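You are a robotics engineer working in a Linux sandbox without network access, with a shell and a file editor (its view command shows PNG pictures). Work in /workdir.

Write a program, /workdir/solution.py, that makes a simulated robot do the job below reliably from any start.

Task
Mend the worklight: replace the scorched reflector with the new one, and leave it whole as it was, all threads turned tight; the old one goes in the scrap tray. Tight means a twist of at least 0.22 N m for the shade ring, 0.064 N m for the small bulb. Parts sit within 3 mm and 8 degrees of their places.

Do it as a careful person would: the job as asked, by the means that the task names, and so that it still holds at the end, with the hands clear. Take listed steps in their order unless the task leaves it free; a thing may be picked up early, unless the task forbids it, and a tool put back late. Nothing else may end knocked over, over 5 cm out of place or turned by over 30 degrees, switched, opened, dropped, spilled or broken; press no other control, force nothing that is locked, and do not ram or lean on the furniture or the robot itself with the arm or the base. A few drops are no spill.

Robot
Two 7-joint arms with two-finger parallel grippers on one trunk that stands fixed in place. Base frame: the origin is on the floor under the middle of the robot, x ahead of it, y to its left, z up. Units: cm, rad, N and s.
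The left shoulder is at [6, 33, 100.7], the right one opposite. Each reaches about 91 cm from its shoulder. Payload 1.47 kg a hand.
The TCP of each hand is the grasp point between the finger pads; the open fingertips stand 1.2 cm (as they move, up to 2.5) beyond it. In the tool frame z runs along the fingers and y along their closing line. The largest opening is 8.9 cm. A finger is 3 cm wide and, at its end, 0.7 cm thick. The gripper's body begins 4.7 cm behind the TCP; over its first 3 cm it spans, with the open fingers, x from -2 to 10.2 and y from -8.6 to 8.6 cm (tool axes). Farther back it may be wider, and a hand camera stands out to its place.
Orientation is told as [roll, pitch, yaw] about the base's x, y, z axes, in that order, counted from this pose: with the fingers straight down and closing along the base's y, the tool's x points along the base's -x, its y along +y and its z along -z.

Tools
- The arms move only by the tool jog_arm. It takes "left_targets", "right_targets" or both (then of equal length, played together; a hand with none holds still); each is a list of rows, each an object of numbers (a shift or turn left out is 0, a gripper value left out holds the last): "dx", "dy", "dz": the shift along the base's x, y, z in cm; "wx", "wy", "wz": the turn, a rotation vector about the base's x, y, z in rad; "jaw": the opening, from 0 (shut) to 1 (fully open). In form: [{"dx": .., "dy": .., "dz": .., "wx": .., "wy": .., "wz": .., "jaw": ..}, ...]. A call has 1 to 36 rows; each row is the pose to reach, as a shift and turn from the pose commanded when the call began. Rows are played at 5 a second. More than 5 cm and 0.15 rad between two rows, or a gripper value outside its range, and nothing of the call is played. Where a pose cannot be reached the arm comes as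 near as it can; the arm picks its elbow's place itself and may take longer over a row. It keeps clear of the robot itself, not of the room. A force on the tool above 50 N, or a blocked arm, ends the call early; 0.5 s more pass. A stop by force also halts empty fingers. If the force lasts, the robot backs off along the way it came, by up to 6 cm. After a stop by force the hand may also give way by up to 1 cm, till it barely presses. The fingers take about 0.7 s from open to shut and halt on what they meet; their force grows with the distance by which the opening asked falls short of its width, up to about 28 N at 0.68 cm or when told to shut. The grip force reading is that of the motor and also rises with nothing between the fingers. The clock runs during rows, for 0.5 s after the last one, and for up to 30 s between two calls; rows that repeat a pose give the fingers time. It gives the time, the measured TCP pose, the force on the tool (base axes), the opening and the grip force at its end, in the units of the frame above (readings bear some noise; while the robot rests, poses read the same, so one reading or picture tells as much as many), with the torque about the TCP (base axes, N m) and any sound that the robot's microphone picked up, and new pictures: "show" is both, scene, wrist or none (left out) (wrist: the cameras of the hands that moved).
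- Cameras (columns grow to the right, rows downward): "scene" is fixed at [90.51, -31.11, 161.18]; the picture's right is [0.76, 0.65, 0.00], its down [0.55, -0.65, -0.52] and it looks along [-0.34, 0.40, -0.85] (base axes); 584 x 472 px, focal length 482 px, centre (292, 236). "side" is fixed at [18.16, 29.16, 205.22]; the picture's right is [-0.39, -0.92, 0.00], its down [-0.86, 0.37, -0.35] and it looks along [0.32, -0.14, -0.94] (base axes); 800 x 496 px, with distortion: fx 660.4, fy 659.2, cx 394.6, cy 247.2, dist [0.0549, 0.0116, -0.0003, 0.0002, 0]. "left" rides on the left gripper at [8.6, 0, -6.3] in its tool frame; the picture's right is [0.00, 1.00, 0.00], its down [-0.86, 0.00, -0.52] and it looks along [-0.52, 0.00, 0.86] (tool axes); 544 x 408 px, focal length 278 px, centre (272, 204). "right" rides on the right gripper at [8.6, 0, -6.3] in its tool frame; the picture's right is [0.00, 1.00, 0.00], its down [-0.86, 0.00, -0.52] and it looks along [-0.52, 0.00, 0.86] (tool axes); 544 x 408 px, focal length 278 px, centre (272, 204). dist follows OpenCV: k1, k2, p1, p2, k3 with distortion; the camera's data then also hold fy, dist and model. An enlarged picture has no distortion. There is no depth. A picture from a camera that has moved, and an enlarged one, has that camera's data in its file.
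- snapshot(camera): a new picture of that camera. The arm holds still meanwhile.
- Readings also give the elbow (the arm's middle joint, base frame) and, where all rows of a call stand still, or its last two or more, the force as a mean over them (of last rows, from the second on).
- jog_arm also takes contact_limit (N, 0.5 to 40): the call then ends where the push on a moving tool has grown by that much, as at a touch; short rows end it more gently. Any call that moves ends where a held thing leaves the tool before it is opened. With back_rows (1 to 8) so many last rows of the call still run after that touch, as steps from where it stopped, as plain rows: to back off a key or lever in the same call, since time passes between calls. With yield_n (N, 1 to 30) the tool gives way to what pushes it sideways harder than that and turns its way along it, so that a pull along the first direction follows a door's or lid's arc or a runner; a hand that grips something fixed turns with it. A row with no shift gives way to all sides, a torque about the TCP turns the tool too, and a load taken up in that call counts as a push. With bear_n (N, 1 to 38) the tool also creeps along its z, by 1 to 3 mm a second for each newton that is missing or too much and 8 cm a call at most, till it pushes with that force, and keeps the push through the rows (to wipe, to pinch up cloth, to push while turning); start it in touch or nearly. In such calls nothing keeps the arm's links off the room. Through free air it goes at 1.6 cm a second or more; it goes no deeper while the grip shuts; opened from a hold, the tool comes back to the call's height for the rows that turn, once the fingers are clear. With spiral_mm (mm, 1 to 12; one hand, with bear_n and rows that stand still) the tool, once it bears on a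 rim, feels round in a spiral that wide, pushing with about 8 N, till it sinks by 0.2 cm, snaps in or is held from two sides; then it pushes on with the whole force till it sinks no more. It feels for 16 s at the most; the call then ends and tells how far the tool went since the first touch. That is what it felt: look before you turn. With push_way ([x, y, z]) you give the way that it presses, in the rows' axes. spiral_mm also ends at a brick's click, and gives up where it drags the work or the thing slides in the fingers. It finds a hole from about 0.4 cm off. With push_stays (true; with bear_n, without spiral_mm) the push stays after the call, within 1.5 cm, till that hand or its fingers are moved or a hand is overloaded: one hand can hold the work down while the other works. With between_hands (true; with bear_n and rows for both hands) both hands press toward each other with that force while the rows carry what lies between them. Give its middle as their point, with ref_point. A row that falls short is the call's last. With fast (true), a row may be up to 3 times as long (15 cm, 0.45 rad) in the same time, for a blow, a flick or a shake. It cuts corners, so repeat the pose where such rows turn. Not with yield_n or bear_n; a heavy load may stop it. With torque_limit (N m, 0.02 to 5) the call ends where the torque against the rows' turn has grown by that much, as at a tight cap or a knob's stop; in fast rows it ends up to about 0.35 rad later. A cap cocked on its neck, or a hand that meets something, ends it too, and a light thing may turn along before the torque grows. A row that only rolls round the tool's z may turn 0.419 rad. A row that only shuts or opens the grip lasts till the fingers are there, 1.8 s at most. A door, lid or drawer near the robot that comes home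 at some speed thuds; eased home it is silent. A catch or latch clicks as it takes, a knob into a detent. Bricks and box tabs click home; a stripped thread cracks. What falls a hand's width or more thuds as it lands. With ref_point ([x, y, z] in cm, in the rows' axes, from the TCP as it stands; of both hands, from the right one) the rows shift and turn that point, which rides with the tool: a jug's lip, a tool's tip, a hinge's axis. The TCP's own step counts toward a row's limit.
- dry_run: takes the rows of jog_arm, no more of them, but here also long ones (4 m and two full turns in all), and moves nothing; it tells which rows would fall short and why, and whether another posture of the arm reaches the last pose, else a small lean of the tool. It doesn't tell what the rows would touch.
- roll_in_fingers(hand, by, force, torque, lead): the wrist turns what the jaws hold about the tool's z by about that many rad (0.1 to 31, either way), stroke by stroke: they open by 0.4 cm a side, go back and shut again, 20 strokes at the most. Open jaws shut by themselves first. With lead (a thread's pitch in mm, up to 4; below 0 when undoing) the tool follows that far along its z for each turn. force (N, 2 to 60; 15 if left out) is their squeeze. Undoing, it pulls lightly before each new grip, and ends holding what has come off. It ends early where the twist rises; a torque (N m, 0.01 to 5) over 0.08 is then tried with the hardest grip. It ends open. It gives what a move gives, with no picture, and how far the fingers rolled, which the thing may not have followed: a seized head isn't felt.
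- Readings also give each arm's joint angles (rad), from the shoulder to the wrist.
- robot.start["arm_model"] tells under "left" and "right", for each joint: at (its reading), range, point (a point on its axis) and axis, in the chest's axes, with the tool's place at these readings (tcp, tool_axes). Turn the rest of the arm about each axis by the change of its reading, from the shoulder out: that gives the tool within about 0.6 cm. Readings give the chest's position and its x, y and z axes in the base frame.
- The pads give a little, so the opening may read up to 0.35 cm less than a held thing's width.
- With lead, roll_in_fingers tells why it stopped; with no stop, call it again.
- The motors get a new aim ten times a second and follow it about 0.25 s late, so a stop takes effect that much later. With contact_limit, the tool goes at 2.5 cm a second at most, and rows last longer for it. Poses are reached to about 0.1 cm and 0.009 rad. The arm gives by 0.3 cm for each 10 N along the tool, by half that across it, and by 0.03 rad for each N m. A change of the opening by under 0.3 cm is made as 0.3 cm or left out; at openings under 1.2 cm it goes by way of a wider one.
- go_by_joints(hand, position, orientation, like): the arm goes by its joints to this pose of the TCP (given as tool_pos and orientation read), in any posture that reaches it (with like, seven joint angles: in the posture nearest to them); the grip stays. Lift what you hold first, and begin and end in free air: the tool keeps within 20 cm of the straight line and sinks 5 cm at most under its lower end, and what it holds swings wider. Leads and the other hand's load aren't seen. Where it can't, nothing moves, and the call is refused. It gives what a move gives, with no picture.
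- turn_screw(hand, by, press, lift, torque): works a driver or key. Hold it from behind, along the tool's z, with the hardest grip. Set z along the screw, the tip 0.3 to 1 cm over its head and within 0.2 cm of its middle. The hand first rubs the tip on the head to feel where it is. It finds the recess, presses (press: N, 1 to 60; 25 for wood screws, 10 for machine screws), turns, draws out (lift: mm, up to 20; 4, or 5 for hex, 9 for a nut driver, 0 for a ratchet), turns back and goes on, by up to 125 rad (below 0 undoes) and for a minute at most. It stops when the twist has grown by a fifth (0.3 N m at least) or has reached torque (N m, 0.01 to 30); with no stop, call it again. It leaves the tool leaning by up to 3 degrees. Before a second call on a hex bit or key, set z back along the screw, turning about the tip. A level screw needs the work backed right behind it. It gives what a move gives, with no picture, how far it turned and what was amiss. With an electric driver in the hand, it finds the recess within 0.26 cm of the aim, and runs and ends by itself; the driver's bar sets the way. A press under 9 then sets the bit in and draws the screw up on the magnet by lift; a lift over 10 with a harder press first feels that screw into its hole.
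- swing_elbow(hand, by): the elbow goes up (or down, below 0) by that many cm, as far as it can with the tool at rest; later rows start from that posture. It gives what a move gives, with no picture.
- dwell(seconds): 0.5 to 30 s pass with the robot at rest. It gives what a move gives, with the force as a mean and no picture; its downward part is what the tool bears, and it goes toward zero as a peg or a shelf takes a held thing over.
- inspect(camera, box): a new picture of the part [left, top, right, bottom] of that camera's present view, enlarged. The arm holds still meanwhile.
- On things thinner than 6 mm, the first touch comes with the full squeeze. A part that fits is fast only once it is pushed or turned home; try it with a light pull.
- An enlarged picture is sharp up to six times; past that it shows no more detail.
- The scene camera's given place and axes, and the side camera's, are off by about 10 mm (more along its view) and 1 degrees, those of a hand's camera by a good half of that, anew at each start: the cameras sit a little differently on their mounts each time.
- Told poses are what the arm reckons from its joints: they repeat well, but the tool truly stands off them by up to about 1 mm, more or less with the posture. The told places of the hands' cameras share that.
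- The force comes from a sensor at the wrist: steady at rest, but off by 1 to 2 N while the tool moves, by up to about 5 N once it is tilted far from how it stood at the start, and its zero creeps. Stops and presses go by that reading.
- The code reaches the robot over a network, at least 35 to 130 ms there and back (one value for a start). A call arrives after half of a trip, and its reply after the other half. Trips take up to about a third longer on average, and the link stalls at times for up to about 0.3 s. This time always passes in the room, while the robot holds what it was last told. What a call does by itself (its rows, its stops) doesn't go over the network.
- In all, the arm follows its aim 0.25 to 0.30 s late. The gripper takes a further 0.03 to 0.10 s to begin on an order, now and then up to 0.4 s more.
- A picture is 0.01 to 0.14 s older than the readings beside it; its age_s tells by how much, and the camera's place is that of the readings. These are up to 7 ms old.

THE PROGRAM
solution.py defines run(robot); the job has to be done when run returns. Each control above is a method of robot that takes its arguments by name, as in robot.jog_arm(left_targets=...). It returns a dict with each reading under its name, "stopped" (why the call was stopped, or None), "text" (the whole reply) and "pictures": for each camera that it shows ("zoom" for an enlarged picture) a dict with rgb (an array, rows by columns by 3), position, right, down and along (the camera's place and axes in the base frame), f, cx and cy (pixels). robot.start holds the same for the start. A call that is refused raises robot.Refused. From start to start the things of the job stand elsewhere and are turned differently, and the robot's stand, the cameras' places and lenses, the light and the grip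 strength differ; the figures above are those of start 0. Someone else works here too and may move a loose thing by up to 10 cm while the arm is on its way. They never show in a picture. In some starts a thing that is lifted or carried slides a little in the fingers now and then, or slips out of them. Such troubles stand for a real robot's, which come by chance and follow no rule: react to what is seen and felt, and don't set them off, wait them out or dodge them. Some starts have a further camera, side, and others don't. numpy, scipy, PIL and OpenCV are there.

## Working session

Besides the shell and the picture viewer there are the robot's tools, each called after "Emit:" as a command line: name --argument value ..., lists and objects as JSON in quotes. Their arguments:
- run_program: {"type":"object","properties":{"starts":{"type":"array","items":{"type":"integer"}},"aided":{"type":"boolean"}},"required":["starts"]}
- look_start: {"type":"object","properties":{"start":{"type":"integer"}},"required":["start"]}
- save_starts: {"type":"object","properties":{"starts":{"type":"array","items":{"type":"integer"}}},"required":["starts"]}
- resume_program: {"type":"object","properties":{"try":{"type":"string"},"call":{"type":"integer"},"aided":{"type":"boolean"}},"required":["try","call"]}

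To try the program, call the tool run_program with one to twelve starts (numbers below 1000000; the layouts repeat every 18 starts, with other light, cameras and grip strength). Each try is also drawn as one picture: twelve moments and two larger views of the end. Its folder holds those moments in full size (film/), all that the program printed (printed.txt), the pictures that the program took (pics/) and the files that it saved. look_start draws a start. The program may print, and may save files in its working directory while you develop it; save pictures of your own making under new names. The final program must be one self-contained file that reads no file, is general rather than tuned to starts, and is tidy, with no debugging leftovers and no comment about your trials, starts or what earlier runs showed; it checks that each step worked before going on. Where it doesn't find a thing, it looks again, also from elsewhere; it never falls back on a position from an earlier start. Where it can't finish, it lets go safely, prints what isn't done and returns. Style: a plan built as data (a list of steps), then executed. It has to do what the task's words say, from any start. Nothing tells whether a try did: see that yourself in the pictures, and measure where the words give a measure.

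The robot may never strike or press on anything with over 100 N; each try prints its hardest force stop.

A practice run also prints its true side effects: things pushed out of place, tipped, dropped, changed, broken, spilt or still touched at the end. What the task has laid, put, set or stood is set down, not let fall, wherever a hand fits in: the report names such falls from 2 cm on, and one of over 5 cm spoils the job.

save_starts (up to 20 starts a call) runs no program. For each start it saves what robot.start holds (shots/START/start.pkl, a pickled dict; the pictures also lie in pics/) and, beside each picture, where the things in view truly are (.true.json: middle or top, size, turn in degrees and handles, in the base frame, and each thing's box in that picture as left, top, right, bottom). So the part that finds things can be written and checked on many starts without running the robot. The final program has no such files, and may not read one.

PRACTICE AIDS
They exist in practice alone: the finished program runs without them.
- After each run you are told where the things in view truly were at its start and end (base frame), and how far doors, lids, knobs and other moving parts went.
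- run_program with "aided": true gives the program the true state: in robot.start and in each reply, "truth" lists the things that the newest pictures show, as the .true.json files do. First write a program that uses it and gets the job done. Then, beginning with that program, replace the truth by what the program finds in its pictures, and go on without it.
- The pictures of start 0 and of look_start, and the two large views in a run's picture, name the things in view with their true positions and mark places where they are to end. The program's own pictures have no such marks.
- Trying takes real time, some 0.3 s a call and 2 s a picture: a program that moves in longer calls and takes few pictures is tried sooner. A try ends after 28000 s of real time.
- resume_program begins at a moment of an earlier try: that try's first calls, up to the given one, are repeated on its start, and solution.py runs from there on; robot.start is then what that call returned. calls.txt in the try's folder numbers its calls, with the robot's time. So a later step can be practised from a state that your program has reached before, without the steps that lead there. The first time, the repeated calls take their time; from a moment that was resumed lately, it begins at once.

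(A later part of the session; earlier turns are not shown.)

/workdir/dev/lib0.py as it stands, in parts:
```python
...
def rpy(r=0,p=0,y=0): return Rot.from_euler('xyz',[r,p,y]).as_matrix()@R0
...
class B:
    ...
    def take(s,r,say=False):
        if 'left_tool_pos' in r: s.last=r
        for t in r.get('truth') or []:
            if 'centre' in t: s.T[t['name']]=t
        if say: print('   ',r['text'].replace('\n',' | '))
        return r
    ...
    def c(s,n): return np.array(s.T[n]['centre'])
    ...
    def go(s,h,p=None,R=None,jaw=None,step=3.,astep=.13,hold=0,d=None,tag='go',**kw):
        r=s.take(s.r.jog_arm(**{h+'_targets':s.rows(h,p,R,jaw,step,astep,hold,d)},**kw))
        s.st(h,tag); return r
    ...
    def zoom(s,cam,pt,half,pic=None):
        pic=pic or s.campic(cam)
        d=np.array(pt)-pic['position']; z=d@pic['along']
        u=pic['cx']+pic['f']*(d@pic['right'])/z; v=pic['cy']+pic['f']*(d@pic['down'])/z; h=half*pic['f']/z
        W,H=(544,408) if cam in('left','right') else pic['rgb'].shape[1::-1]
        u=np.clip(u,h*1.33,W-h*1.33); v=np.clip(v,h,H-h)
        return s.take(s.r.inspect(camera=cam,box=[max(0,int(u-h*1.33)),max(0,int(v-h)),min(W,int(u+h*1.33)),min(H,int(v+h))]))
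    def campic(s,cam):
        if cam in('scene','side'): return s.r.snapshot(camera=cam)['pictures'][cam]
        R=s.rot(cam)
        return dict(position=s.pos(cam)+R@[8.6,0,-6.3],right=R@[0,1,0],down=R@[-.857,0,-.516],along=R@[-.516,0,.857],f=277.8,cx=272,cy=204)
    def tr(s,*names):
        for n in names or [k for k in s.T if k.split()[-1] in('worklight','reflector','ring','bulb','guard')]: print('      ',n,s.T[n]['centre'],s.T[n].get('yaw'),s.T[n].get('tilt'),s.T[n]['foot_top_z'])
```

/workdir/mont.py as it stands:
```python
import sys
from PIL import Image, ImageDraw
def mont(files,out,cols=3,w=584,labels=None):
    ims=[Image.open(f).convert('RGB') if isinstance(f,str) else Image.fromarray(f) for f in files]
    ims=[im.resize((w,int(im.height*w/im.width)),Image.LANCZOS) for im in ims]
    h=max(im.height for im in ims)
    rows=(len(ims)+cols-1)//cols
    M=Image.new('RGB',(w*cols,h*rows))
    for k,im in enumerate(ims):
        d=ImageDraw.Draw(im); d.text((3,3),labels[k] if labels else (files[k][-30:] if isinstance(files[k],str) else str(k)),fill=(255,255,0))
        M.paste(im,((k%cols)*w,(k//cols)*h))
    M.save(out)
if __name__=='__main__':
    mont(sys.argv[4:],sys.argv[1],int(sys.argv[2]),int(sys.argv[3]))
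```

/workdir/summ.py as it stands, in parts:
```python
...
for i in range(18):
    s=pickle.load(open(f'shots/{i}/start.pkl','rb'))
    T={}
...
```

```bash
cd /workdir; cat > dev/e11.py <<'E'
def run(robot):
    b=B(robot); h='left'
    x,y=55.2,1.7
    N=('worklight','wire guard')
    b.go(h,[x,y,93],jaw=0,hold=3)
    b.go(h,d=[0,0,-3],step=.15,contact_limit=3,show='wrist');b.tr('wire guard')
    for f in (5,10,15,20,25,30,35):
        b.go(h,hold=4,bear_n=f,show='wrist');b.tr('wire guard')
    b.go(h,d=[0,0,3],show='wrist');b.tr('wire guard')
    b.go(h,jaw=.8,hold=3)
    b.go(h,[x,y,86.6],contact_limit=3)
    b.go(h,jaw=.63,hold=3)
    b.go(h,jaw=.58,hold=3)
    b.go(h,jaw=0,hold=3)
    for i in range(8):
        b.go(h,d=[0,0,.1],hold=2,show='wrist');b.tr(*N)
E
cat dev/lib0.py dev/e11.py > solution.py; tail -1 runs/014_start11/calls.txt
```

```text
279 785.5 s jog_arm
```

Emit:
resume_program --try "runs/014_start11" --call 279 --aided true

```text
start 11: the program ran to its end; ended at 824 s after 23 calls; force stops 0; side effects: lamp guard is still touched; picture: runs/015_start11/film.png
truly, at the start (base frame, cm): worklight middle [55.0, 1.6, 77.3], turned -55.0 degrees; new reflector middle [55.7, 23.3, 73.5], turned -97.0 degrees; shade ring middle [55.0, 1.6, 81.5], turned -55.0 degrees; small bulb middle [55.0, 1.6, 84.3], turned -55.0 degrees; wire guard middle [55.0, 1.6, 85.4], turned -55.0 degrees; scorched reflector middle [55.0, 1.6, 81.9], turned -55.0 degrees; scrap tray top [58.0, -25.0, 72.4], turned -85.0 degrees; scrap tray middle [58.0, -25.0, 73.7], turned -85.0 degrees; orange tester screwdriver middle [73.0, 20.1, 72.6], turned -12.0 degrees; white plug middle [77.2, 17.9, 74.0], turned 161.0 degrees
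truly, at the end (base frame, cm): worklight middle [55.2, 1.8, 77.6], turned -74.0 degrees; new reflector middle [55.2, 1.8, 82.2], turned -123.0 degrees; shade ring middle [55.2, 1.8, 81.8], turned 3.0 degrees; small bulb middle [55.2, 1.8, 84.6], turned 160.0 degrees; wire guard middle [55.2, 1.8, 85.7], turned -41.0 degrees; scorched reflector middle [58.0, -24.3, 73.9], turned -54.0 degrees; scrap tray top [58.0, -24.3, 72.4], turned -85.0 degrees; orange tester screwdriver middle [73.0, 20.1, 72.6], turned -12.0 degrees; white plug middle [79.7, 10.0, 73.7], turned 85.0 degrees; white plug middle [77.8, 14.1, 73.3], turned -151.0 degrees; white plug middle [77.2, 17.9, 74.0], turned 161.0 degrees; scrap tray middle [58.0, -24.3, 73.7], turned -85.0 degrees; white plug middle [83.5, 9.2, 73.7], turned -82.0 degrees; steel colander middle [82.5, 15.6, 76.3], turned -117.0 degrees; white plug middle [84.3, 13.7, 73.3], turned 150.0 degrees; worklight leaflet middle [84.3, -16.3, 85.3], turned -89.0 degrees
.0, 0.6] F [-0.3, 0.2, -0.3] T [-0.03, -0.04, 0.0] w 7.11 0.2 j7 -1.328  
go left t 808.2 p [55.16, 1.75, 86.64] o [0.007, 0.0, 0.601] F [-0.4, 0.1, -0.1] T [-0.01, -0.07, 0.01] w 7.11 0.0 j7 -1.307  
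go left t 809.9 p [55.23, 1.69, 86.63] o [0.005, 0.0, 0.601] F [-0.3, 0.0, -0.1] T [0.0, -0.04, 0.0] w 5.59 0.1 j7 -1.309  
go left t 811.6 p [55.23, 1.69, 86.63] o [0.005, 0.0, 0.601] F [-0.3, 0.2, 0.0] T [-0.03, -0.05, 0.0] w 5.24 2.4 j7 -1.309  
go left t 813.3 p [55.23, 1.7, 86.64] o [0.005, 0.0, 0.601] F [-0.4, 0.3, 0.3] T [0.0, -0.06, -0.01] w 5.24 26.9 j7 -1.309  
go left t 815.4 p [55.23, 1.7, 86.64] o [0.005, 0.0, 0.599] F [0.1, -0.6, -2.3] T [-0.03, -0.08, -0.03] w 5.24 25.6 j7 -1.309  
       worklight [55.2, 1.7, 77.3] -74.0 0 [72.0, 82.6]
       wire guard [55.2, 1.7, 85.4] -41.0 0 [81.7, 89.0]
go left t 816.6 p [55.21, 1.72, 86.65] o [0.003, 0.0, 0.6] F [1.4, -2.0, -5.2] T [-0.03, -0.1, -0.02] w 5.24 26.1 j7 -1.306  
       worklight [55.2, 1.7, 77.3] -74.0 0 [72.0, 82.6]
       wire guard [55.2, 1.7, 85.4] -41.0 0 [81.8, 89.0]
go left t 817.9 p [55.23, 1.71, 86.64] o [0.005, 0.0, 0.6] F [-0.1, -1.1, -8.7] T [-0.05, -0.1, 0.0] w 5.24 26.5 j7 -1.306  
       worklight [55.2, 1.7, 77.3] -74.0 0 [72.0, 82.6]
       wire guard [55.2, 1.7, 85.4] -41.0 0 [81.8, 89.0]
go left t 819.2 p [55.24, 1.73, 86.65] o [0.005, 0.0, 0.6] F [-0.5, -0.8, -10.4] T [-0.07, -0.08, -0.02] w 5.24 26.0 j7 -1.307  
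       worklight [55.2, 1.7, 77.3] -74.0 0 [72.0, 82.6]
       wire guard [55.2, 1.7, 85.4] -41.0 0 [81.8, 89.0]
go left t 820.5 p [55.26, 1.78, 86.66] o [0.009, 0.0, 0.601] F [-0.6, 0.2, -11.9] T [-0.03, -0.09, 0.0] w 5.24 26.2 j7 -1.307  
       worklight [55.2, 1.8, 77.3] -74.0 0 [72.0, 82.6]
       wire guard [55.2, 1.8, 85.4] -41.0 0 [81.8, 89.0]
go left t 821.8 p [55.21, 1.77, 86.67] o [0.009, 0.0, 0.601] F [-0.5, 0.2, -11.8] T [-0.02, -0.1, 0.0] w 5.24 26.4 j7 -1.306  
       worklight [55.2, 1.8, 77.3] -74.0 0 [72.0, 82.6]
       wire guard [55.2, 1.8, 85.4] -41.0 0 [81.8, 89.0]
go left t 823.1 p [55.15, 1.76, 86.78] o [0.009, 0.0, 0.601] F [-0.3, 0.1, -11.9] T [-0.02, -0.05, 0.0] w 5.24 26.3 j7 -1.306  
       worklight [55.1, 1.8, 77.4] -74.0 0 [72.1, 82.7]
       wire guard [55.1, 1.8, 85.5] -41.0 0 [81.9, 89.1]
go left t 824.4 p [55.19, 1.81, 86.95] o [0.009, 0.0, 0.601] F [-0.3, 0.2, -14.6] T [-0.01, -0.06, -0.01] w 5.24 26.2 j7 -1.307  
       worklight [55.2, 1.8, 77.6] -74.0 0 [72.3, 82.9]
       wire guard [55.2, 1.8, 85.7] -41.0 0 [82.0, 89.3]
```

```bash
cd /workdir; cat runs/015_start11/printed.txt | cut -c1-250 | head -26
```

```text
go left t 787.2 p [55.23, 1.69, 93.0] o [0.005, 0.0, 0.601] F [-0.4, 0.3, -0.1] T [-0.03, -0.05, 0.0] w 0.0 22.1 j7 -1.33  
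go left t 790.5 p [55.25, 1.68, 91.5] o [0.005, 0.0, 0.601] F [-0.1, 0.6, 0.7] T [-0.04, -0.02, 0.0] w 0.0 22.5 j7 -1.325 stopped in row 13 (left hand): the force on the tool changed by as muc 
       wire guard [55.2, 1.6, 85.5] -41.0 0 [81.9, 89.1]
go left t 792.2 p [55.28, 1.64, 91.49] o [0.004, 0.0, 0.601] F [-0.6, 1.5, 5.0] T [0.0, 0.0, 0.0] w 0.0 22.5 j7 -1.325  
       wire guard [55.2, 1.6, 85.5] -41.0 0 [81.8, 89.1]
go left t 793.9 p [55.27, 1.63, 91.47] o [0.0, -0.002, 0.602] F [-0.3, 2.3, 10.5] T [-0.01, 0.01, 0.0] w 0.0 22.0 j7 -1.321  
       wire guard [55.2, 1.6, 85.5] -41.0 0 [81.8, 89.1]
go left t 795.6 p [55.31, 1.57, 91.44] o [-0.005, -0.002, 0.6] F [-0.4, 1.7, 14.5] T [-0.01, 0.01, 0.01] w 0.0 21.7 j7 -1.321  
       wire guard [55.2, 1.6, 85.4] -41.0 1 [81.7, 89.1]
go left t 797.3 p [55.3, 1.63, 91.35] o [-0.003, -0.003, 0.602] F [-1.8, 4.7, 19.6] T [0.09, 0.04, -0.02] w 0.0 22.3 j7 -1.321  ['heard: snap']
       wire guard [55.2, 1.6, 85.4] -41.0 1 [81.7, 89.0]
go left t 799.0 p [55.3, 1.63, 91.34] o [-0.005, -0.003, 0.602] F [-3.0, 6.4, 25.4] T [0.13, 0.04, -0.01] w 0.0 21.6 j7 -1.319  
       wire guard [55.2, 1.6, 85.4] -41.0 1 [81.7, 89.0]
go left t 800.7 p [55.3, 1.62, 91.34] o [-0.007, -0.003, 0.602] F [-3.8, 7.8, 29.9] T [0.15, 0.06, -0.02] w 0.0 22.0 j7 -1.319  
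       wire guard [55.2, 1.6, 85.4] -41.0 1 [81.7, 89.0]
go left t 802.4 p [55.3, 1.62, 91.33] o [-0.009, -0.003, 0.602] F [-5.1, 10.0, 36.1] T [0.2, 0.1, -0.02] w 0.0 22.4 j7 -1.319  
       wire guard [55.2, 1.6, 85.4] -41.0 1 [81.7, 89.0]
go left t 803.3 p [55.18, 1.63, 91.96] o [0.005, 0.0, 0.6] F [-0.1, 0.3, -0.4] T [-0.04, -0.01, -0.01] w 0.0 23.0 j7 -1.328  
       wire guard [55.2, 1.7, 85.4] -41.0 0 [81.7, 89.0]
go left t 805.4 p [55.21, 1.67, 91.94] o [0.005, 0.0, 0.6] F [-0.3, 0.2, -0.3] T [-0.03, -0.04, 0.0] w 7.11 0.2 j7 -1.328  
go left t 808.2 p [55.16, 1.75, 86.64] o [0.007, 0.0, 0.601] F [-0.4, 0.1, -0.1] T [-0.01, -0.07, 0.01] w 7.11 0.0 j7 -1.307  
go left t 809.9 p [55.23, 1.69, 86.63] o [0.005, 0.0, 0.601] F [-0.3, 0.0, -0.1] T [0.0, -0.04, 0.0] w 5.59 0.1 j7 -1.309  
go left t 811.6 p [55.23, 1.69, 86.63] o [0.005, 0.0, 0.601] F [-0.3, 0.2, 0.0] T [-0.03, -0.05, 0.0] w 5.24 2.4 j7 -1.309  
go left t 813.3 p [55.23, 1.7, 86.64] o [0.005, 0.0, 0.601] F [-0.4, 0.3, 0.3] T [0.0, -0.06, -0.01] w 5.24 26.9 j7 -1.309  
go left t 815.4 p [55.23, 1.7, 86.64] o [0.005, 0.0, 0.599] F [0.1, -0.6, -2.3] T [-0.03, -0.08, -0.03] w 5.24 25.6 j7 -1.309  
       worklight [55.2, 1.7, 77.3] -74.0 0 [72.0, 82.6]
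```

```bash
cd /workdir; cat > dev/e12.py <<'E'
def raw(b,h,row,n=3,**kw):
    r=b.take(b.r.jog_arm(**{h+'_targets':[row]*n},**kw))
    hd=[l[:80] for l in r['text'].split('\n') if 'heard' in l or 'stop' in l]
    print(r[h+'_tool_pos'],r[h+'_orientation'],r.get(h+'_mean force'),r[h+'_wrist_torque'],r[h+'_grip_width'],hd)
    return 'pop' in r['text']
def resnap(b,h,x,y):
    b.go(h,jaw=.8,hold=2)
    b.take(b.r.snapshot(camera=h)); b.tr('worklight','wire guard')
    x,y,_=b.c('worklight')
    b.go(h,[x,y,93],rpy(0,0,0)); b.go(h,jaw=0,hold=2)
    b.go(h,d=[0,0,-2],step=.3,contact_limit=3)
    b.go(h,hold=10,bear_n=24)
    b.go(h,[x,y,93]);b.go(h,jaw=.75,hold=2)
    b.take(b.r.snapshot(camera=h)); b.tr('worklight','wire guard')
    return b.c('worklight')[:2]
def gentle(b,h,x,y,z=86.3):
    b.go(h,[x,y,z],rpy(),jaw=.66,hold=1)
    b.go(h,jaw=.6,hold=1)
    b.go(h,jaw=0,hold=2)
def run(robot):
    b=B(robot); h='right'
    x,y=55.0,1.6
    print('V pull'); gentle(b,h,x,y)
    for i in range(8):
        if raw(b,h,{'dz':.1}): break
    b.go(h,[x,y,86.3],step=.1); raw(b,h,{},bear_n=3); x,y=resnap(b,h,x,y)
    print('V twist'); gentle(b,h,x,y)
    raw(b,h,{'dz':.15})
    for i in range(8):
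        if raw(b,h,{'wz':.03}): break
    raw(b,h,{},bear_n=3); x,y=resnap(b,h,x,y)
    print('V tilt x'); gentle(b,h,x,y)
    raw(b,h,{'dz':.15})
    for i in range(8):
        if raw(b,h,{'wx':.01},ref_point=[0,-2.7,-4.5]): break
    b.go(h,[x,y,86.3],rpy(),step=.1,astep=.02); raw(b,h,{},bear_n=3); x,y=resnap(b,h,x,y)
    print('V hard'); b.go(h,[x,y,86.0],rpy(),jaw=.9,hold=1); b.go(h,jaw=0,hold=2)
E
cat dev/lib0.py dev/e12.py > solution.py; sed -n 10,13p runs/003_start11/calls.txt
```

```text
10 13.8 s inspect
11 16.5 s jog_arm
12 18.2 s jog_arm
13 21.7 s jog_arm
```

Emit:
resume_program --try "runs/003_start11" --call 12 --aided true

```text
start 11: the program ran to its end; ended at 99 s after 57 calls; force stops 0; side effects: lamp guard is still touched; picture: runs/016_start11/film.png
truly, at the start (base frame, cm): worklight middle [55.0, 1.6, 77.3], turned -55.0 degrees; new reflector middle [55.7, 23.3, 73.5], turned -97.0 degrees; shade ring middle [55.0, 1.6, 81.5], turned -55.0 degrees; small bulb middle [55.0, 1.6, 84.3], turned -55.0 degrees; wire guard middle [55.0, 1.6, 85.4], turned -55.0 degrees; scorched reflector middle [55.0, 1.6, 81.9], turned -55.0 degrees; scrap tray top [58.0, -25.0, 72.4], turned -85.0 degrees; scrap tray middle [58.0, -25.0, 73.7], turned -85.0 degrees; orange tester screwdriver middle [73.0, 20.1, 72.6], turned -12.0 degrees; white plug middle [77.2, 17.9, 74.0], turned 161.0 degrees
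truly, at the end (base frame, cm): worklight middle [55.0, 1.6, 77.3], turned -54.0 degrees; new reflector middle [55.7, 23.3, 73.5], turned -97.0 degrees; shade ring middle [55.0, 1.6, 81.5], turned -54.0 degrees; small bulb middle [55.0, 1.6, 84.3], turned -54.0 degrees; wire guard middle [55.0, 1.6, 85.4], turned -39.0 degrees; scorched reflector middle [55.0, 1.6, 81.9], turned -54.0 degrees; scrap tray top [58.0, -25.0, 72.4], turned -85.0 degrees; orange tester screwdriver middle [73.0, 20.1, 72.6], turned -12.0 degrees; white plug middle [79.7, 10.0, 73.7], turned 85.0 degrees; white plug middle [77.8, 14.1, 73.3], turned -151.0 degrees; white plug middle [77.2, 17.9, 74.0], turned 161.0 degrees; scrap tray middle [58.0, -25.0, 73.7], turned -85.0 degrees; white plug middle [83.5, 9.2, 73.7], turned -82.0 degrees; steel colander middle [82.5, 15.6, 76.3], turned -117.0 degrees; white plug middle [84.3, 13.7, 73.3], turned 150.0 degrees; worklight leaflet middle [84.3, -16.3, 85.3], turned -89.0 degrees
-0.01, 0.01, -0.01] w 6.73 0.1 j7 -2.719  
       worklight [55.0, 1.6, 77.3] -54.0 0 [72.0, 82.6]
       wire guard [55.0, 1.6, 85.4] -38.0 0 [81.7, 89.0]
V tilt x
go right t 73.6 p [55.02, 1.63, 86.27] o [-0.002, 0.003, 0.0] F [0.0, 0.1, -0.2] T [-0.02, 0.01, 0.0] w 5.93 0.0 j7 -2.735  
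go right t 74.9 p [55.02, 1.6, 86.27] o [-0.002, 0.003, 0.0] F [-0.2, -0.6, 0.2] T [-0.02, 0.01, -0.01] w 5.36 0.6 j7 -2.735  
go right t 76.3 p [55.02, 1.6, 86.28] o [-0.002, 0.003, 0.0] F [0.1, 0.0, 0.0] T [-0.02, 0.0, -0.01] w 5.36 27.0 j7 -2.735  
[55.02, 1.6, 86.28] [-0.002, 0.003, 0.002] [0.71, 0.44, -2.16] [-0.01, -0.01, 0.0] 5.36 []
[55.02, 1.59, 86.29] [0.001, 0.005, 0.002] [1.1, 1.29, -4.74] [-0.29, 0.0, 0.03] 5.36 []
[55.05, 1.53, 86.69] [0.022, 0.004, 0.002] [-0.69, 0.09, -2.76] [-0.06, 0.07, 0.0] 5.36 ['heard: pop']
go right t 81.8 p [55.0, 1.65, 86.4] o [0.002, 0.0, 0.003] F [-1.2, -1.1, 4.7] T [-0.01, 0.07, -0.01] w 5.36 26.7 j7 -2.735  
[55.0, 1.64, 86.4] [0.002, -0.002, 0.003] [-0.21, -0.25, 3.53] [0.01, 0.0, 0.0] 5.36 []
go right t 84.6 p [54.96, 1.6, 86.19] o [-0.002, 0.002, 0.002] F [0.0, 0.2, -0.1] T [-0.03, 0.0, -0.01] w 7.14 0.2 j7 -2.735  
       worklight [55.0, 1.6, 77.3] -54.0 0 [72.0, 82.6]
       wire guard [55.0, 1.6, 85.5] -38.0 0 [81.9, 89.1]
go right t 86.0 p [54.99, 1.62, 93.09] o [-0.002, 0.0, 0.002] F [0.3, -0.1, -0.4] T [0.0, 0.03, -0.01] w 7.14 0.2 j7 -2.695  
go right t 87.9 p [55.0, 1.62, 93.07] o [-0.002, 0.002, 0.002] F [0.0, 0.0, -0.1] T [-0.03, 0.01, 0.0] w 0.0 23.0 j7 -2.695  
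go right t 90.1 p [55.04, 1.64, 91.46] o [-0.002, 0.002, 0.002] F [-0.2, -0.1, 0.7] T [-0.04, 0.0, -0.01] w 0.0 22.0 j7 -2.698 stopped in row 7 (right hand): the force on the tool changed by as muc 
go right t 93.0 p [55.12, 1.7, 91.32] o [0.005, -0.003, 0.003] F [-8.2, -5.8, 24.6] T [-0.19, 0.32, 0.02] w 0.0 22.0 j7 -2.7  ['heard: snap']
go right t 93.9 p [54.89, 1.54, 91.36] o [-0.002, 0.002, 0.002] F [0.3, -0.2, 0.6] T [-0.02, 0.02, -0.02] w 0.0 21.7 j7 -2.693  
go right t 95.8 p [54.89, 1.53, 91.36] o [-0.002, 0.002, 0.002] F [0.0, 0.1, 0.0] T [-0.03, 0.0, 0.0] w 6.73 0.0 j7 -2.693  
       worklight [55.0, 1.6, 77.3] -54.0 0 [72.0, 82.6]
       wire guard [55.0, 1.6, 85.4] -38.0 0 [81.7, 89.0]
V hard
go right t 97.2 p [54.97, 1.61, 85.98] o [0.0, -0.002, 0.001] F [0.1, 0.1, -0.1] T [-0.02, 0.04, 0.0] w 8.02 0.0 j7 -2.709  
go right t 98.9 p [54.98, 1.62, 85.99] o [0.002, -0.002, -0.002] F [-0.1, 0.3, 0.0] T [0.0, 0.02, -0.08] w 5.36 28.2 j7 -2.705
```

```bash
cd /workdir; cat runs/016_start11/printed.txt | cut -c1-250 | sed 's/go right t [0-9.]* //; s/j7.*\(stopped\|\[.heard\)/\1/; s/j7.*//' | head -60
```

```text
V pull
p [55.02, 1.57, 86.3] o [0.0, 0.0, -0.007] F [0.0, 0.0, 0.0] T [-0.01, 0.01, -0.02] w 5.89 0.0 
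p [55.01, 1.61, 86.31] o [0.0, 0.0, -0.007] F [0.0, 0.2, 0.1] T [0.0, 0.0, -0.02] w 5.36 1.0 
p [55.01, 1.61, 86.33] o [0.0, 0.0, -0.007] F [-0.1, 0.0, 0.5] T [-0.01, -0.01, 0.0] w 5.36 25.1 
[55.01, 1.61, 86.33] [0.0, 0.0, -0.007] [0.83, 0.53, -0.5] [0.0, -0.04, -0.01] 5.32 []
[55.01, 1.61, 86.5] [0.0, 0.0, -0.007] [0.02, 0.12, -0.62] [0.01, 0.0, -0.01] 5.32 ['heard: pop']
p [55.01, 1.57, 86.45] o [0.002, -0.003, -0.005] F [0.4, 0.6, 1.6] T [0.01, -0.06, -0.01] w 5.32 24.3 
[55.01, 1.58, 86.44] [0.0, -0.002, -0.007] [-0.23, 0.19, 3.18] [0.0, -0.03, -0.01] 5.32 []
p [55.03, 1.58, 86.34] o [0.0, -0.002, -0.007] F [0.0, 0.0, -0.1] T [-0.02, 0.0, -0.02] w 7.07 0.0 
       worklight [55.0, 1.6, 77.3] -55.0 0 [72.0, 82.6]
       wire guard [55.0, 1.5, 85.5] -52.0 0 [81.9, 89.1]
p [54.97, 1.57, 92.99] o [0.0, -0.002, 0.002] F [0.0, -0.1, -0.3] T [0.0, 0.01, -0.01] w 7.07 0.1 
p [54.97, 1.6, 93.0] o [0.0, -0.002, 0.002] F [0.1, 0.2, -0.1] T [-0.02, 0.03, 0.0] w 0.0 22.6 
p [54.95, 1.64, 91.49] o [0.0, -0.002, 0.002] F [0.1, 0.2, 0.6] T [-0.03, 0.01, -0.01] w 0.0 21.7 stopped in row 7 (right hand): the force on the tool changed by as muc 
p [55.04, 1.75, 91.32] o [0.009, -0.005, 0.003] F [-7.0, -3.7, 24.5] T [-0.1, 0.3, 0.01] w 0.0 21.7 ['heard: snap']
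p [54.88, 1.46, 91.36] o [0.0, -0.002, 0.002] F [-0.5, 0.6, 1.0] T [0.01, 0.02, -0.01] w 0.0 22.1 
p [54.89, 1.49, 91.3] o [0.0, 0.0, 0.0] F [-0.1, -0.1, 0.0] T [0.01, 0.0, -0.01] w 6.69 0.1 
       worklight [55.0, 1.6, 77.3] -55.0 0 [72.0, 82.6]
       wire guard [55.0, 1.6, 85.4] -52.0 0 [81.7, 89.0]
V twist
p [55.0, 1.55, 86.31] o [0.0, 0.0, 0.0] F [0.0, 0.2, 0.0] T [-0.03, 0.0, -0.01] w 5.89 0.0 
p [54.99, 1.56, 86.32] o [0.0, 0.0, 0.002] F [0.0, 0.5, 0.0] T [-0.03, 0.02, -0.01] w 5.36 0.0 
p [54.99, 1.61, 86.38] o [0.002, -0.002, 0.002] F [-0.2, 0.3, 0.0] T [-0.01, -0.01, -0.02] w 5.32 27.7 
[54.99, 1.61, 86.38] [0.002, -0.002, 0.0] [0.64, 0.61, -2.09] [-0.01, -0.01, -0.01] 5.32 []
[54.99, 1.61, 86.38] [0.002, 0.0, 0.031] [0.17, 0.23, -2.8] [0.01, -0.02, -0.09] 5.32 []
[54.99, 1.61, 86.38] [0.002, 0.0, 0.063] [-0.03, 0.16, -2.92] [-0.01, -0.01, -0.08] 5.32 []
[55.0, 1.6, 86.38] [0.002, 0.0, 0.093] [-0.25, 0.39, -2.9] [0.0, 0.01, -0.1] 5.32 []
[55.0, 1.6, 86.38] [0.002, 0.0, 0.12] [-0.11, 0.22, -2.96] [-0.02, -0.02, -0.1] 5.32 []
[55.0, 1.6, 86.38] [0.002, 0.0, 0.15] [0.05, 0.02, -2.99] [-0.02, 0.01, -0.09] 5.32 []
[55.0, 1.6, 86.38] [0.002, 0.0, 0.178] [-0.11, 0.16, -3.02] [-0.02, -0.01, -0.09] 5.32 []
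[55.0, 1.6, 86.38] [0.002, 0.0, 0.213] [-0.33, 0.36, -2.91] [-0.02, 0.0, -0.08] 5.32 []
[55.0, 1.6, 86.38] [0.002, 0.0, 0.241] [-0.27, 0.36, -3.06] [0.01, 0.01, -0.09] 5.32 []
[55.0, 1.6, 86.38] [0.002, 0.0, 0.241] [-2.29, -1.1, 2.47] [-0.08, 0.07, -0.08] 5.32 []
p [55.0, 1.6, 86.38] o [0.002, 0.0, 0.241] F [0.0, 0.0, -0.1] T [0.01, 0.0, -0.01] w 7.07 0.1 
       worklight [55.0, 1.6, 77.3] -54.0 0 [72.0, 82.6]
       wire guard [55.0, 1.6, 85.4] -38.0 0 [81.7, 89.0]
p [55.01, 1.63, 92.73] o [0.0, -0.002, 0.0] F [0.1, 0.0, -0.1] T [-0.01, 0.01, -0.02] w 7.07 0.0 
p [55.0, 1.56, 92.66] o [0.0, -0.002, 0.0] F [0.0, -0.1, -0.1] T [0.0, 0.0, -0.01] w 0.0 22.8 
p [55.02, 1.6, 91.34] o [0.0, 0.0, 0.0] F [-0.2, -0.2, 0.6] T [-0.02, 0.0, -0.01] w 0.0 22.1 stopped in row 7 (right hand): the force on the tool changed by as muc 
p [55.03, 1.6, 91.31] o [0.007, -0.005, 0.002] F [-9.6, -5.3, 23.8] T [-0.14, 0.27, 0.0] w 0.0 22.3 
p [54.97, 1.5, 91.39] o [0.0, 0.0, 0.0] F [0.1, 0.0, -0.1] T [0.0, 0.01, -0.01] w 0.0 21.8 
p [54.97, 1.51, 91.44] o [0.0, -0.002, 0.0] F [0.1, 0.1, -0.1] T [-0.01, 0.01, -0.01] w 6.73 0.1 
       worklight [55.0, 1.6, 77.3] -54.0 0 [72.0, 82.6]
       wire guard [55.0, 1.6, 85.4] -38.0 0 [81.7, 89.0]
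V tilt x
p [55.02, 1.63, 86.27] o [-0.002, 0.003, 0.0] F [0.0, 0.1, -0.2] T [-0.02, 0.01, 0.0] w 5.93 0.0 
p [55.02, 1.6, 86.27] o [-0.002, 0.003, 0.0] F [-0.2, -0.6, 0.2] T [-0.02, 0.01, -0.01] w 5.36 0.6 
p [55.02, 1.6, 86.28] o [-0.002, 0.003, 0.0] F [0.1, 0.0, 0.0] T [-0.02, 0.0, -0.01] w 5.36 27.0 
[55.02, 1.6, 86.28] [-0.002, 0.003, 0.002] [0.71, 0.44, -2.16] [-0.01, -0.01, 0.0] 5.36 []
[55.02, 1.59, 86.29] [0.001, 0.005, 0.002] [1.1, 1.29, -4.74] [-0.29, 0.0, 0.03] 5.36 []
[55.05, 1.53, 86.69] [0.022, 0.004, 0.002] [-0.69, 0.09, -2.76] [-0.06, 0.07, 0.0] 5.36 ['heard: pop']
p [55.0, 1.65, 86.4] o [0.002, 0.0, 0.003] F [-1.2, -1.1, 4.7] T [-0.01, 0.07, -0.01] w 5.36 26.7 
[55.0, 1.64, 86.4] [0.002, -0.002, 0.003] [-0.21, -0.25, 3.53] [0.01, 0.0, 0.0] 5.36 []
p [54.96, 1.6, 86.19] o [-0.002, 0.002, 0.002] F [0.0, 0.2, -0.1] T [-0.03, 0.0, -0.01] w 7.14 0.2 
       worklight [55.0, 1.6, 77.3] -54.0 0 [72.0, 82.6]
       wire guard [55.0, 1.6, 85.5] -38.0 0 [81.9, 89.1]
p [54.99, 1.62, 93.09] o [-0.002, 0.0, 0.002] F [0.3, -0.1, -0.4] T [0.0, 0.03, -0.01] w 7.14 0.2 
p [55.0, 1.62, 93.07] o [-0.002, 0.002, 0.002] F [0.0, 0.0, -0.1] T [-0.03, 0.01, 0.0] w 0.0 23.0 
p [55.04, 1.64, 91.46] o [-0.002, 0.002, 0.002] F [-0.2, -0.1, 0.7] T [-0.04, 0.0, -0.01] w 0.0 22.0 stopped in row 7 (right hand): the force on the tool changed by as muc 
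p [55.12, 1.7, 91.32] o [0.005, -0.003, 0.003] F [-8.2, -5.8, 24.6] T [-0.19, 0.32, 0.02] w 0.0 22.0 ['heard: snap']
```

```bash
cd /workdir; cat > dev/ortho.py <<'E'
import pickle,json,glob,numpy as np,cv2,sys
sys.path.insert(0,'/workdir')
from mont import mont
def proj(p,X):
    d=X-p['position']; z=d@p['along']; x=d@p['right']/z; y=d@p['down']/z
    if 'dist' in p:
        k=p['dist']; r2=x*x+y*y; s=1+k[0]*r2+k[1]*r2**2+k[4]*r2**3
        x,y=x*s+2*k[2]*x*y+k[3]*(r2+2*x*x),y*s+k[2]*(r2+2*y*y)+2*k[3]*x*y
    return p['cx']+p['f']*x,p['cy']+p.get('fy',p['f'])*y
S=4.5
xs=np.arange(100,35,-1/S); ys=np.arange(65,-70,-1/S)
X=np.stack(list(np.meshgrid(xs,ys,indexing='ij'))+[np.full((len(xs),len(ys)),72.)],-1)
ims=[]
for i in range(18):
    s=pickle.load(open(f'shots/{i}/start.pkl','rb'))
    print(i,[(c,p['f'],p['rgb'].shape[:2],p.get('model'),p.get('dist')) for c,p in s['pictures'].items() if c!='scene' or 'dist' in p])
    p=s['pictures']['side']; u,v=proj(p,X)
    im=cv2.remap(p['rgb'],u.astype('f4'),v.astype('f4'),cv2.INTER_LINEAR)
    for sy in(33,-33): cv2.circle(im,(int((65-sy)*S),int((100-6)*S)),int(70*S),(0,255,255),1)
    for x in range(40,100,10): cv2.putText(im,str(x),(2,int((100-x)*S)),0,.35,(255,255,0))
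    for y in range(-60,61,20): cv2.putText(im,str(y),(int((65-y)*S),im.shape[0]-3),0,.35,(255,255,0))
    ims.append(im)
mont(ims,'v/a.png',3,608)
E
python3 dev/ortho.py | cut -c1-260
```

```text
0 [('right', 277.8, (408, 544), None, None), ('left', 277.8, (408, 544), None, None), ('side', 660.4, (496, 800), 'radial', array([ 0.0549,  0.0116, -0.0003,  0.0002,  0.    ]))]
1 [('right', 277.8, (408, 544), None, None), ('left', 277.8, (408, 544), None, None), ('side', 574.8, (496, 800), 'radial', array([ 0.0549,  0.0116, -0.0003,  0.0002,  0.    ]))]
2 [('right', 277.8, (408, 544), None, None), ('left', 277.8, (408, 544), None, None), ('side', 537.1, (496, 800), 'radial', array([ 0.0549,  0.0116, -0.0003,  0.0002,  0.    ]))]
3 [('right', 277.8, (408, 544), None, None), ('left', 277.8, (408, 544), None, None), ('side', 454.8, (496, 800), 'radial', array([ 0.0549,  0.0116, -0.0003,  0.0002,  0.    ]))]
4 [('right', 277.8, (408, 544), None, None), ('left', 277.8, (408, 544), None, None), ('side', 546.3, (496, 800), 'radial', array([ 0.0549,  0.0116, -0.0003,  0.0002,  0.    ]))]
5 [('right', 277.8, (408, 544), None, None), ('left', 277.8, (408, 544), None, None), ('side', 600.2, (496, 800), 'radial', array([ 0.0549,  0.0116, -0.0003,  0.0002,  0.    ]))]
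6 [('right', 277.8, (408, 544), None, None), ('left', 277.8, (408, 544), None, None), ('side', 660.4, (496, 800), 'radial', array([ 0.0549,  0.0116, -0.0003,  0.0002,  0.    ]))]
7 [('right', 277.8, (408, 544), None, None), ('left', 277.8, (408, 544), None, None), ('side', 660.4, (496, 800), 'radial', array([ 0.0549,  0.0116, -0.0003,  0.0002,  0.    ]))]
8 [('right', 277.8, (408, 544), None, None), ('left', 277.8, (408, 544), None, None), ('side', 660.4, (496, 800), 'radial', array([ 0.0549,  0.0116, -0.0003,  0.0002,  0.    ]))]
9 [('right', 277.8, (408, 544), None, None), ('left', 277.8, (408, 544), None, None), ('side', 553.3, (496, 800), 'radial', array([ 0.0549,  0.0116, -0.0003,  0.0002,  0.    ]))]
10 [('right', 277.8, (408, 544), None, None), ('left', 277.8, (408, 544), None, None), ('side', 660.4, (496, 800), 'radial', array([ 0.0549,  0.0116, -0.0003,  0.0002,  0.    ]))]
11 [('right', 277.8, (408, 544), None, None), ('left', 277.8, (408, 544), None, None), ('side', 660.4, (496, 800), 'radial', array([ 0.0549,  0.0116, -0.0003,  0.0002,  0.    ]))]
12 [('right', 277.8, (408, 544), None, None), ('left', 277.8, (408, 544), None, None), ('side', 631.3, (496, 800), 'radial', array([ 0.0549,  0.0116, -0.0003,  0.0002,  0.    ]))]
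13 [('right', 277.8, (408, 544), None, None), ('left', 277.8, (408, 544), None, None), ('side', 660.4, (496, 800), 'radial', array([ 0.0549,  0.0116, -0.0003,  0.0002,  0.    ]))]
14 [('right', 277.8, (408, 544), None, None), ('left', 277.8, (408, 544), None, None), ('side', 660.4, (496, 800), 'radial', array([ 0.0549,  0.0116, -0.0003,  0.0002,  0.    ]))]
15 [('right', 277.8, (408, 544), None, None), ('left', 277.8, (408, 544), None, None), ('side', 565.0, (496, 800), 'radial', array([ 0.0549,  0.0116, -0.0003,  0.0002,  0.    ]))]
16 [('right', 277.8, (408, 544), None, None), ('left', 277.8, (408, 544), None, None), ('side', 660.4, (496, 800), 'radial', array([ 0.0549,  0.0116, -0.0003,  0.0002,  0.    ]))]
17 [('right', 277.8, (408, 544), None, None), ('left', 277.8, (408, 544), None, None), ('side', 570.6, (496, 800), 'radial', array([ 0.0549,  0.0116, -0.0003,  0.0002,  0.    ]))]
```

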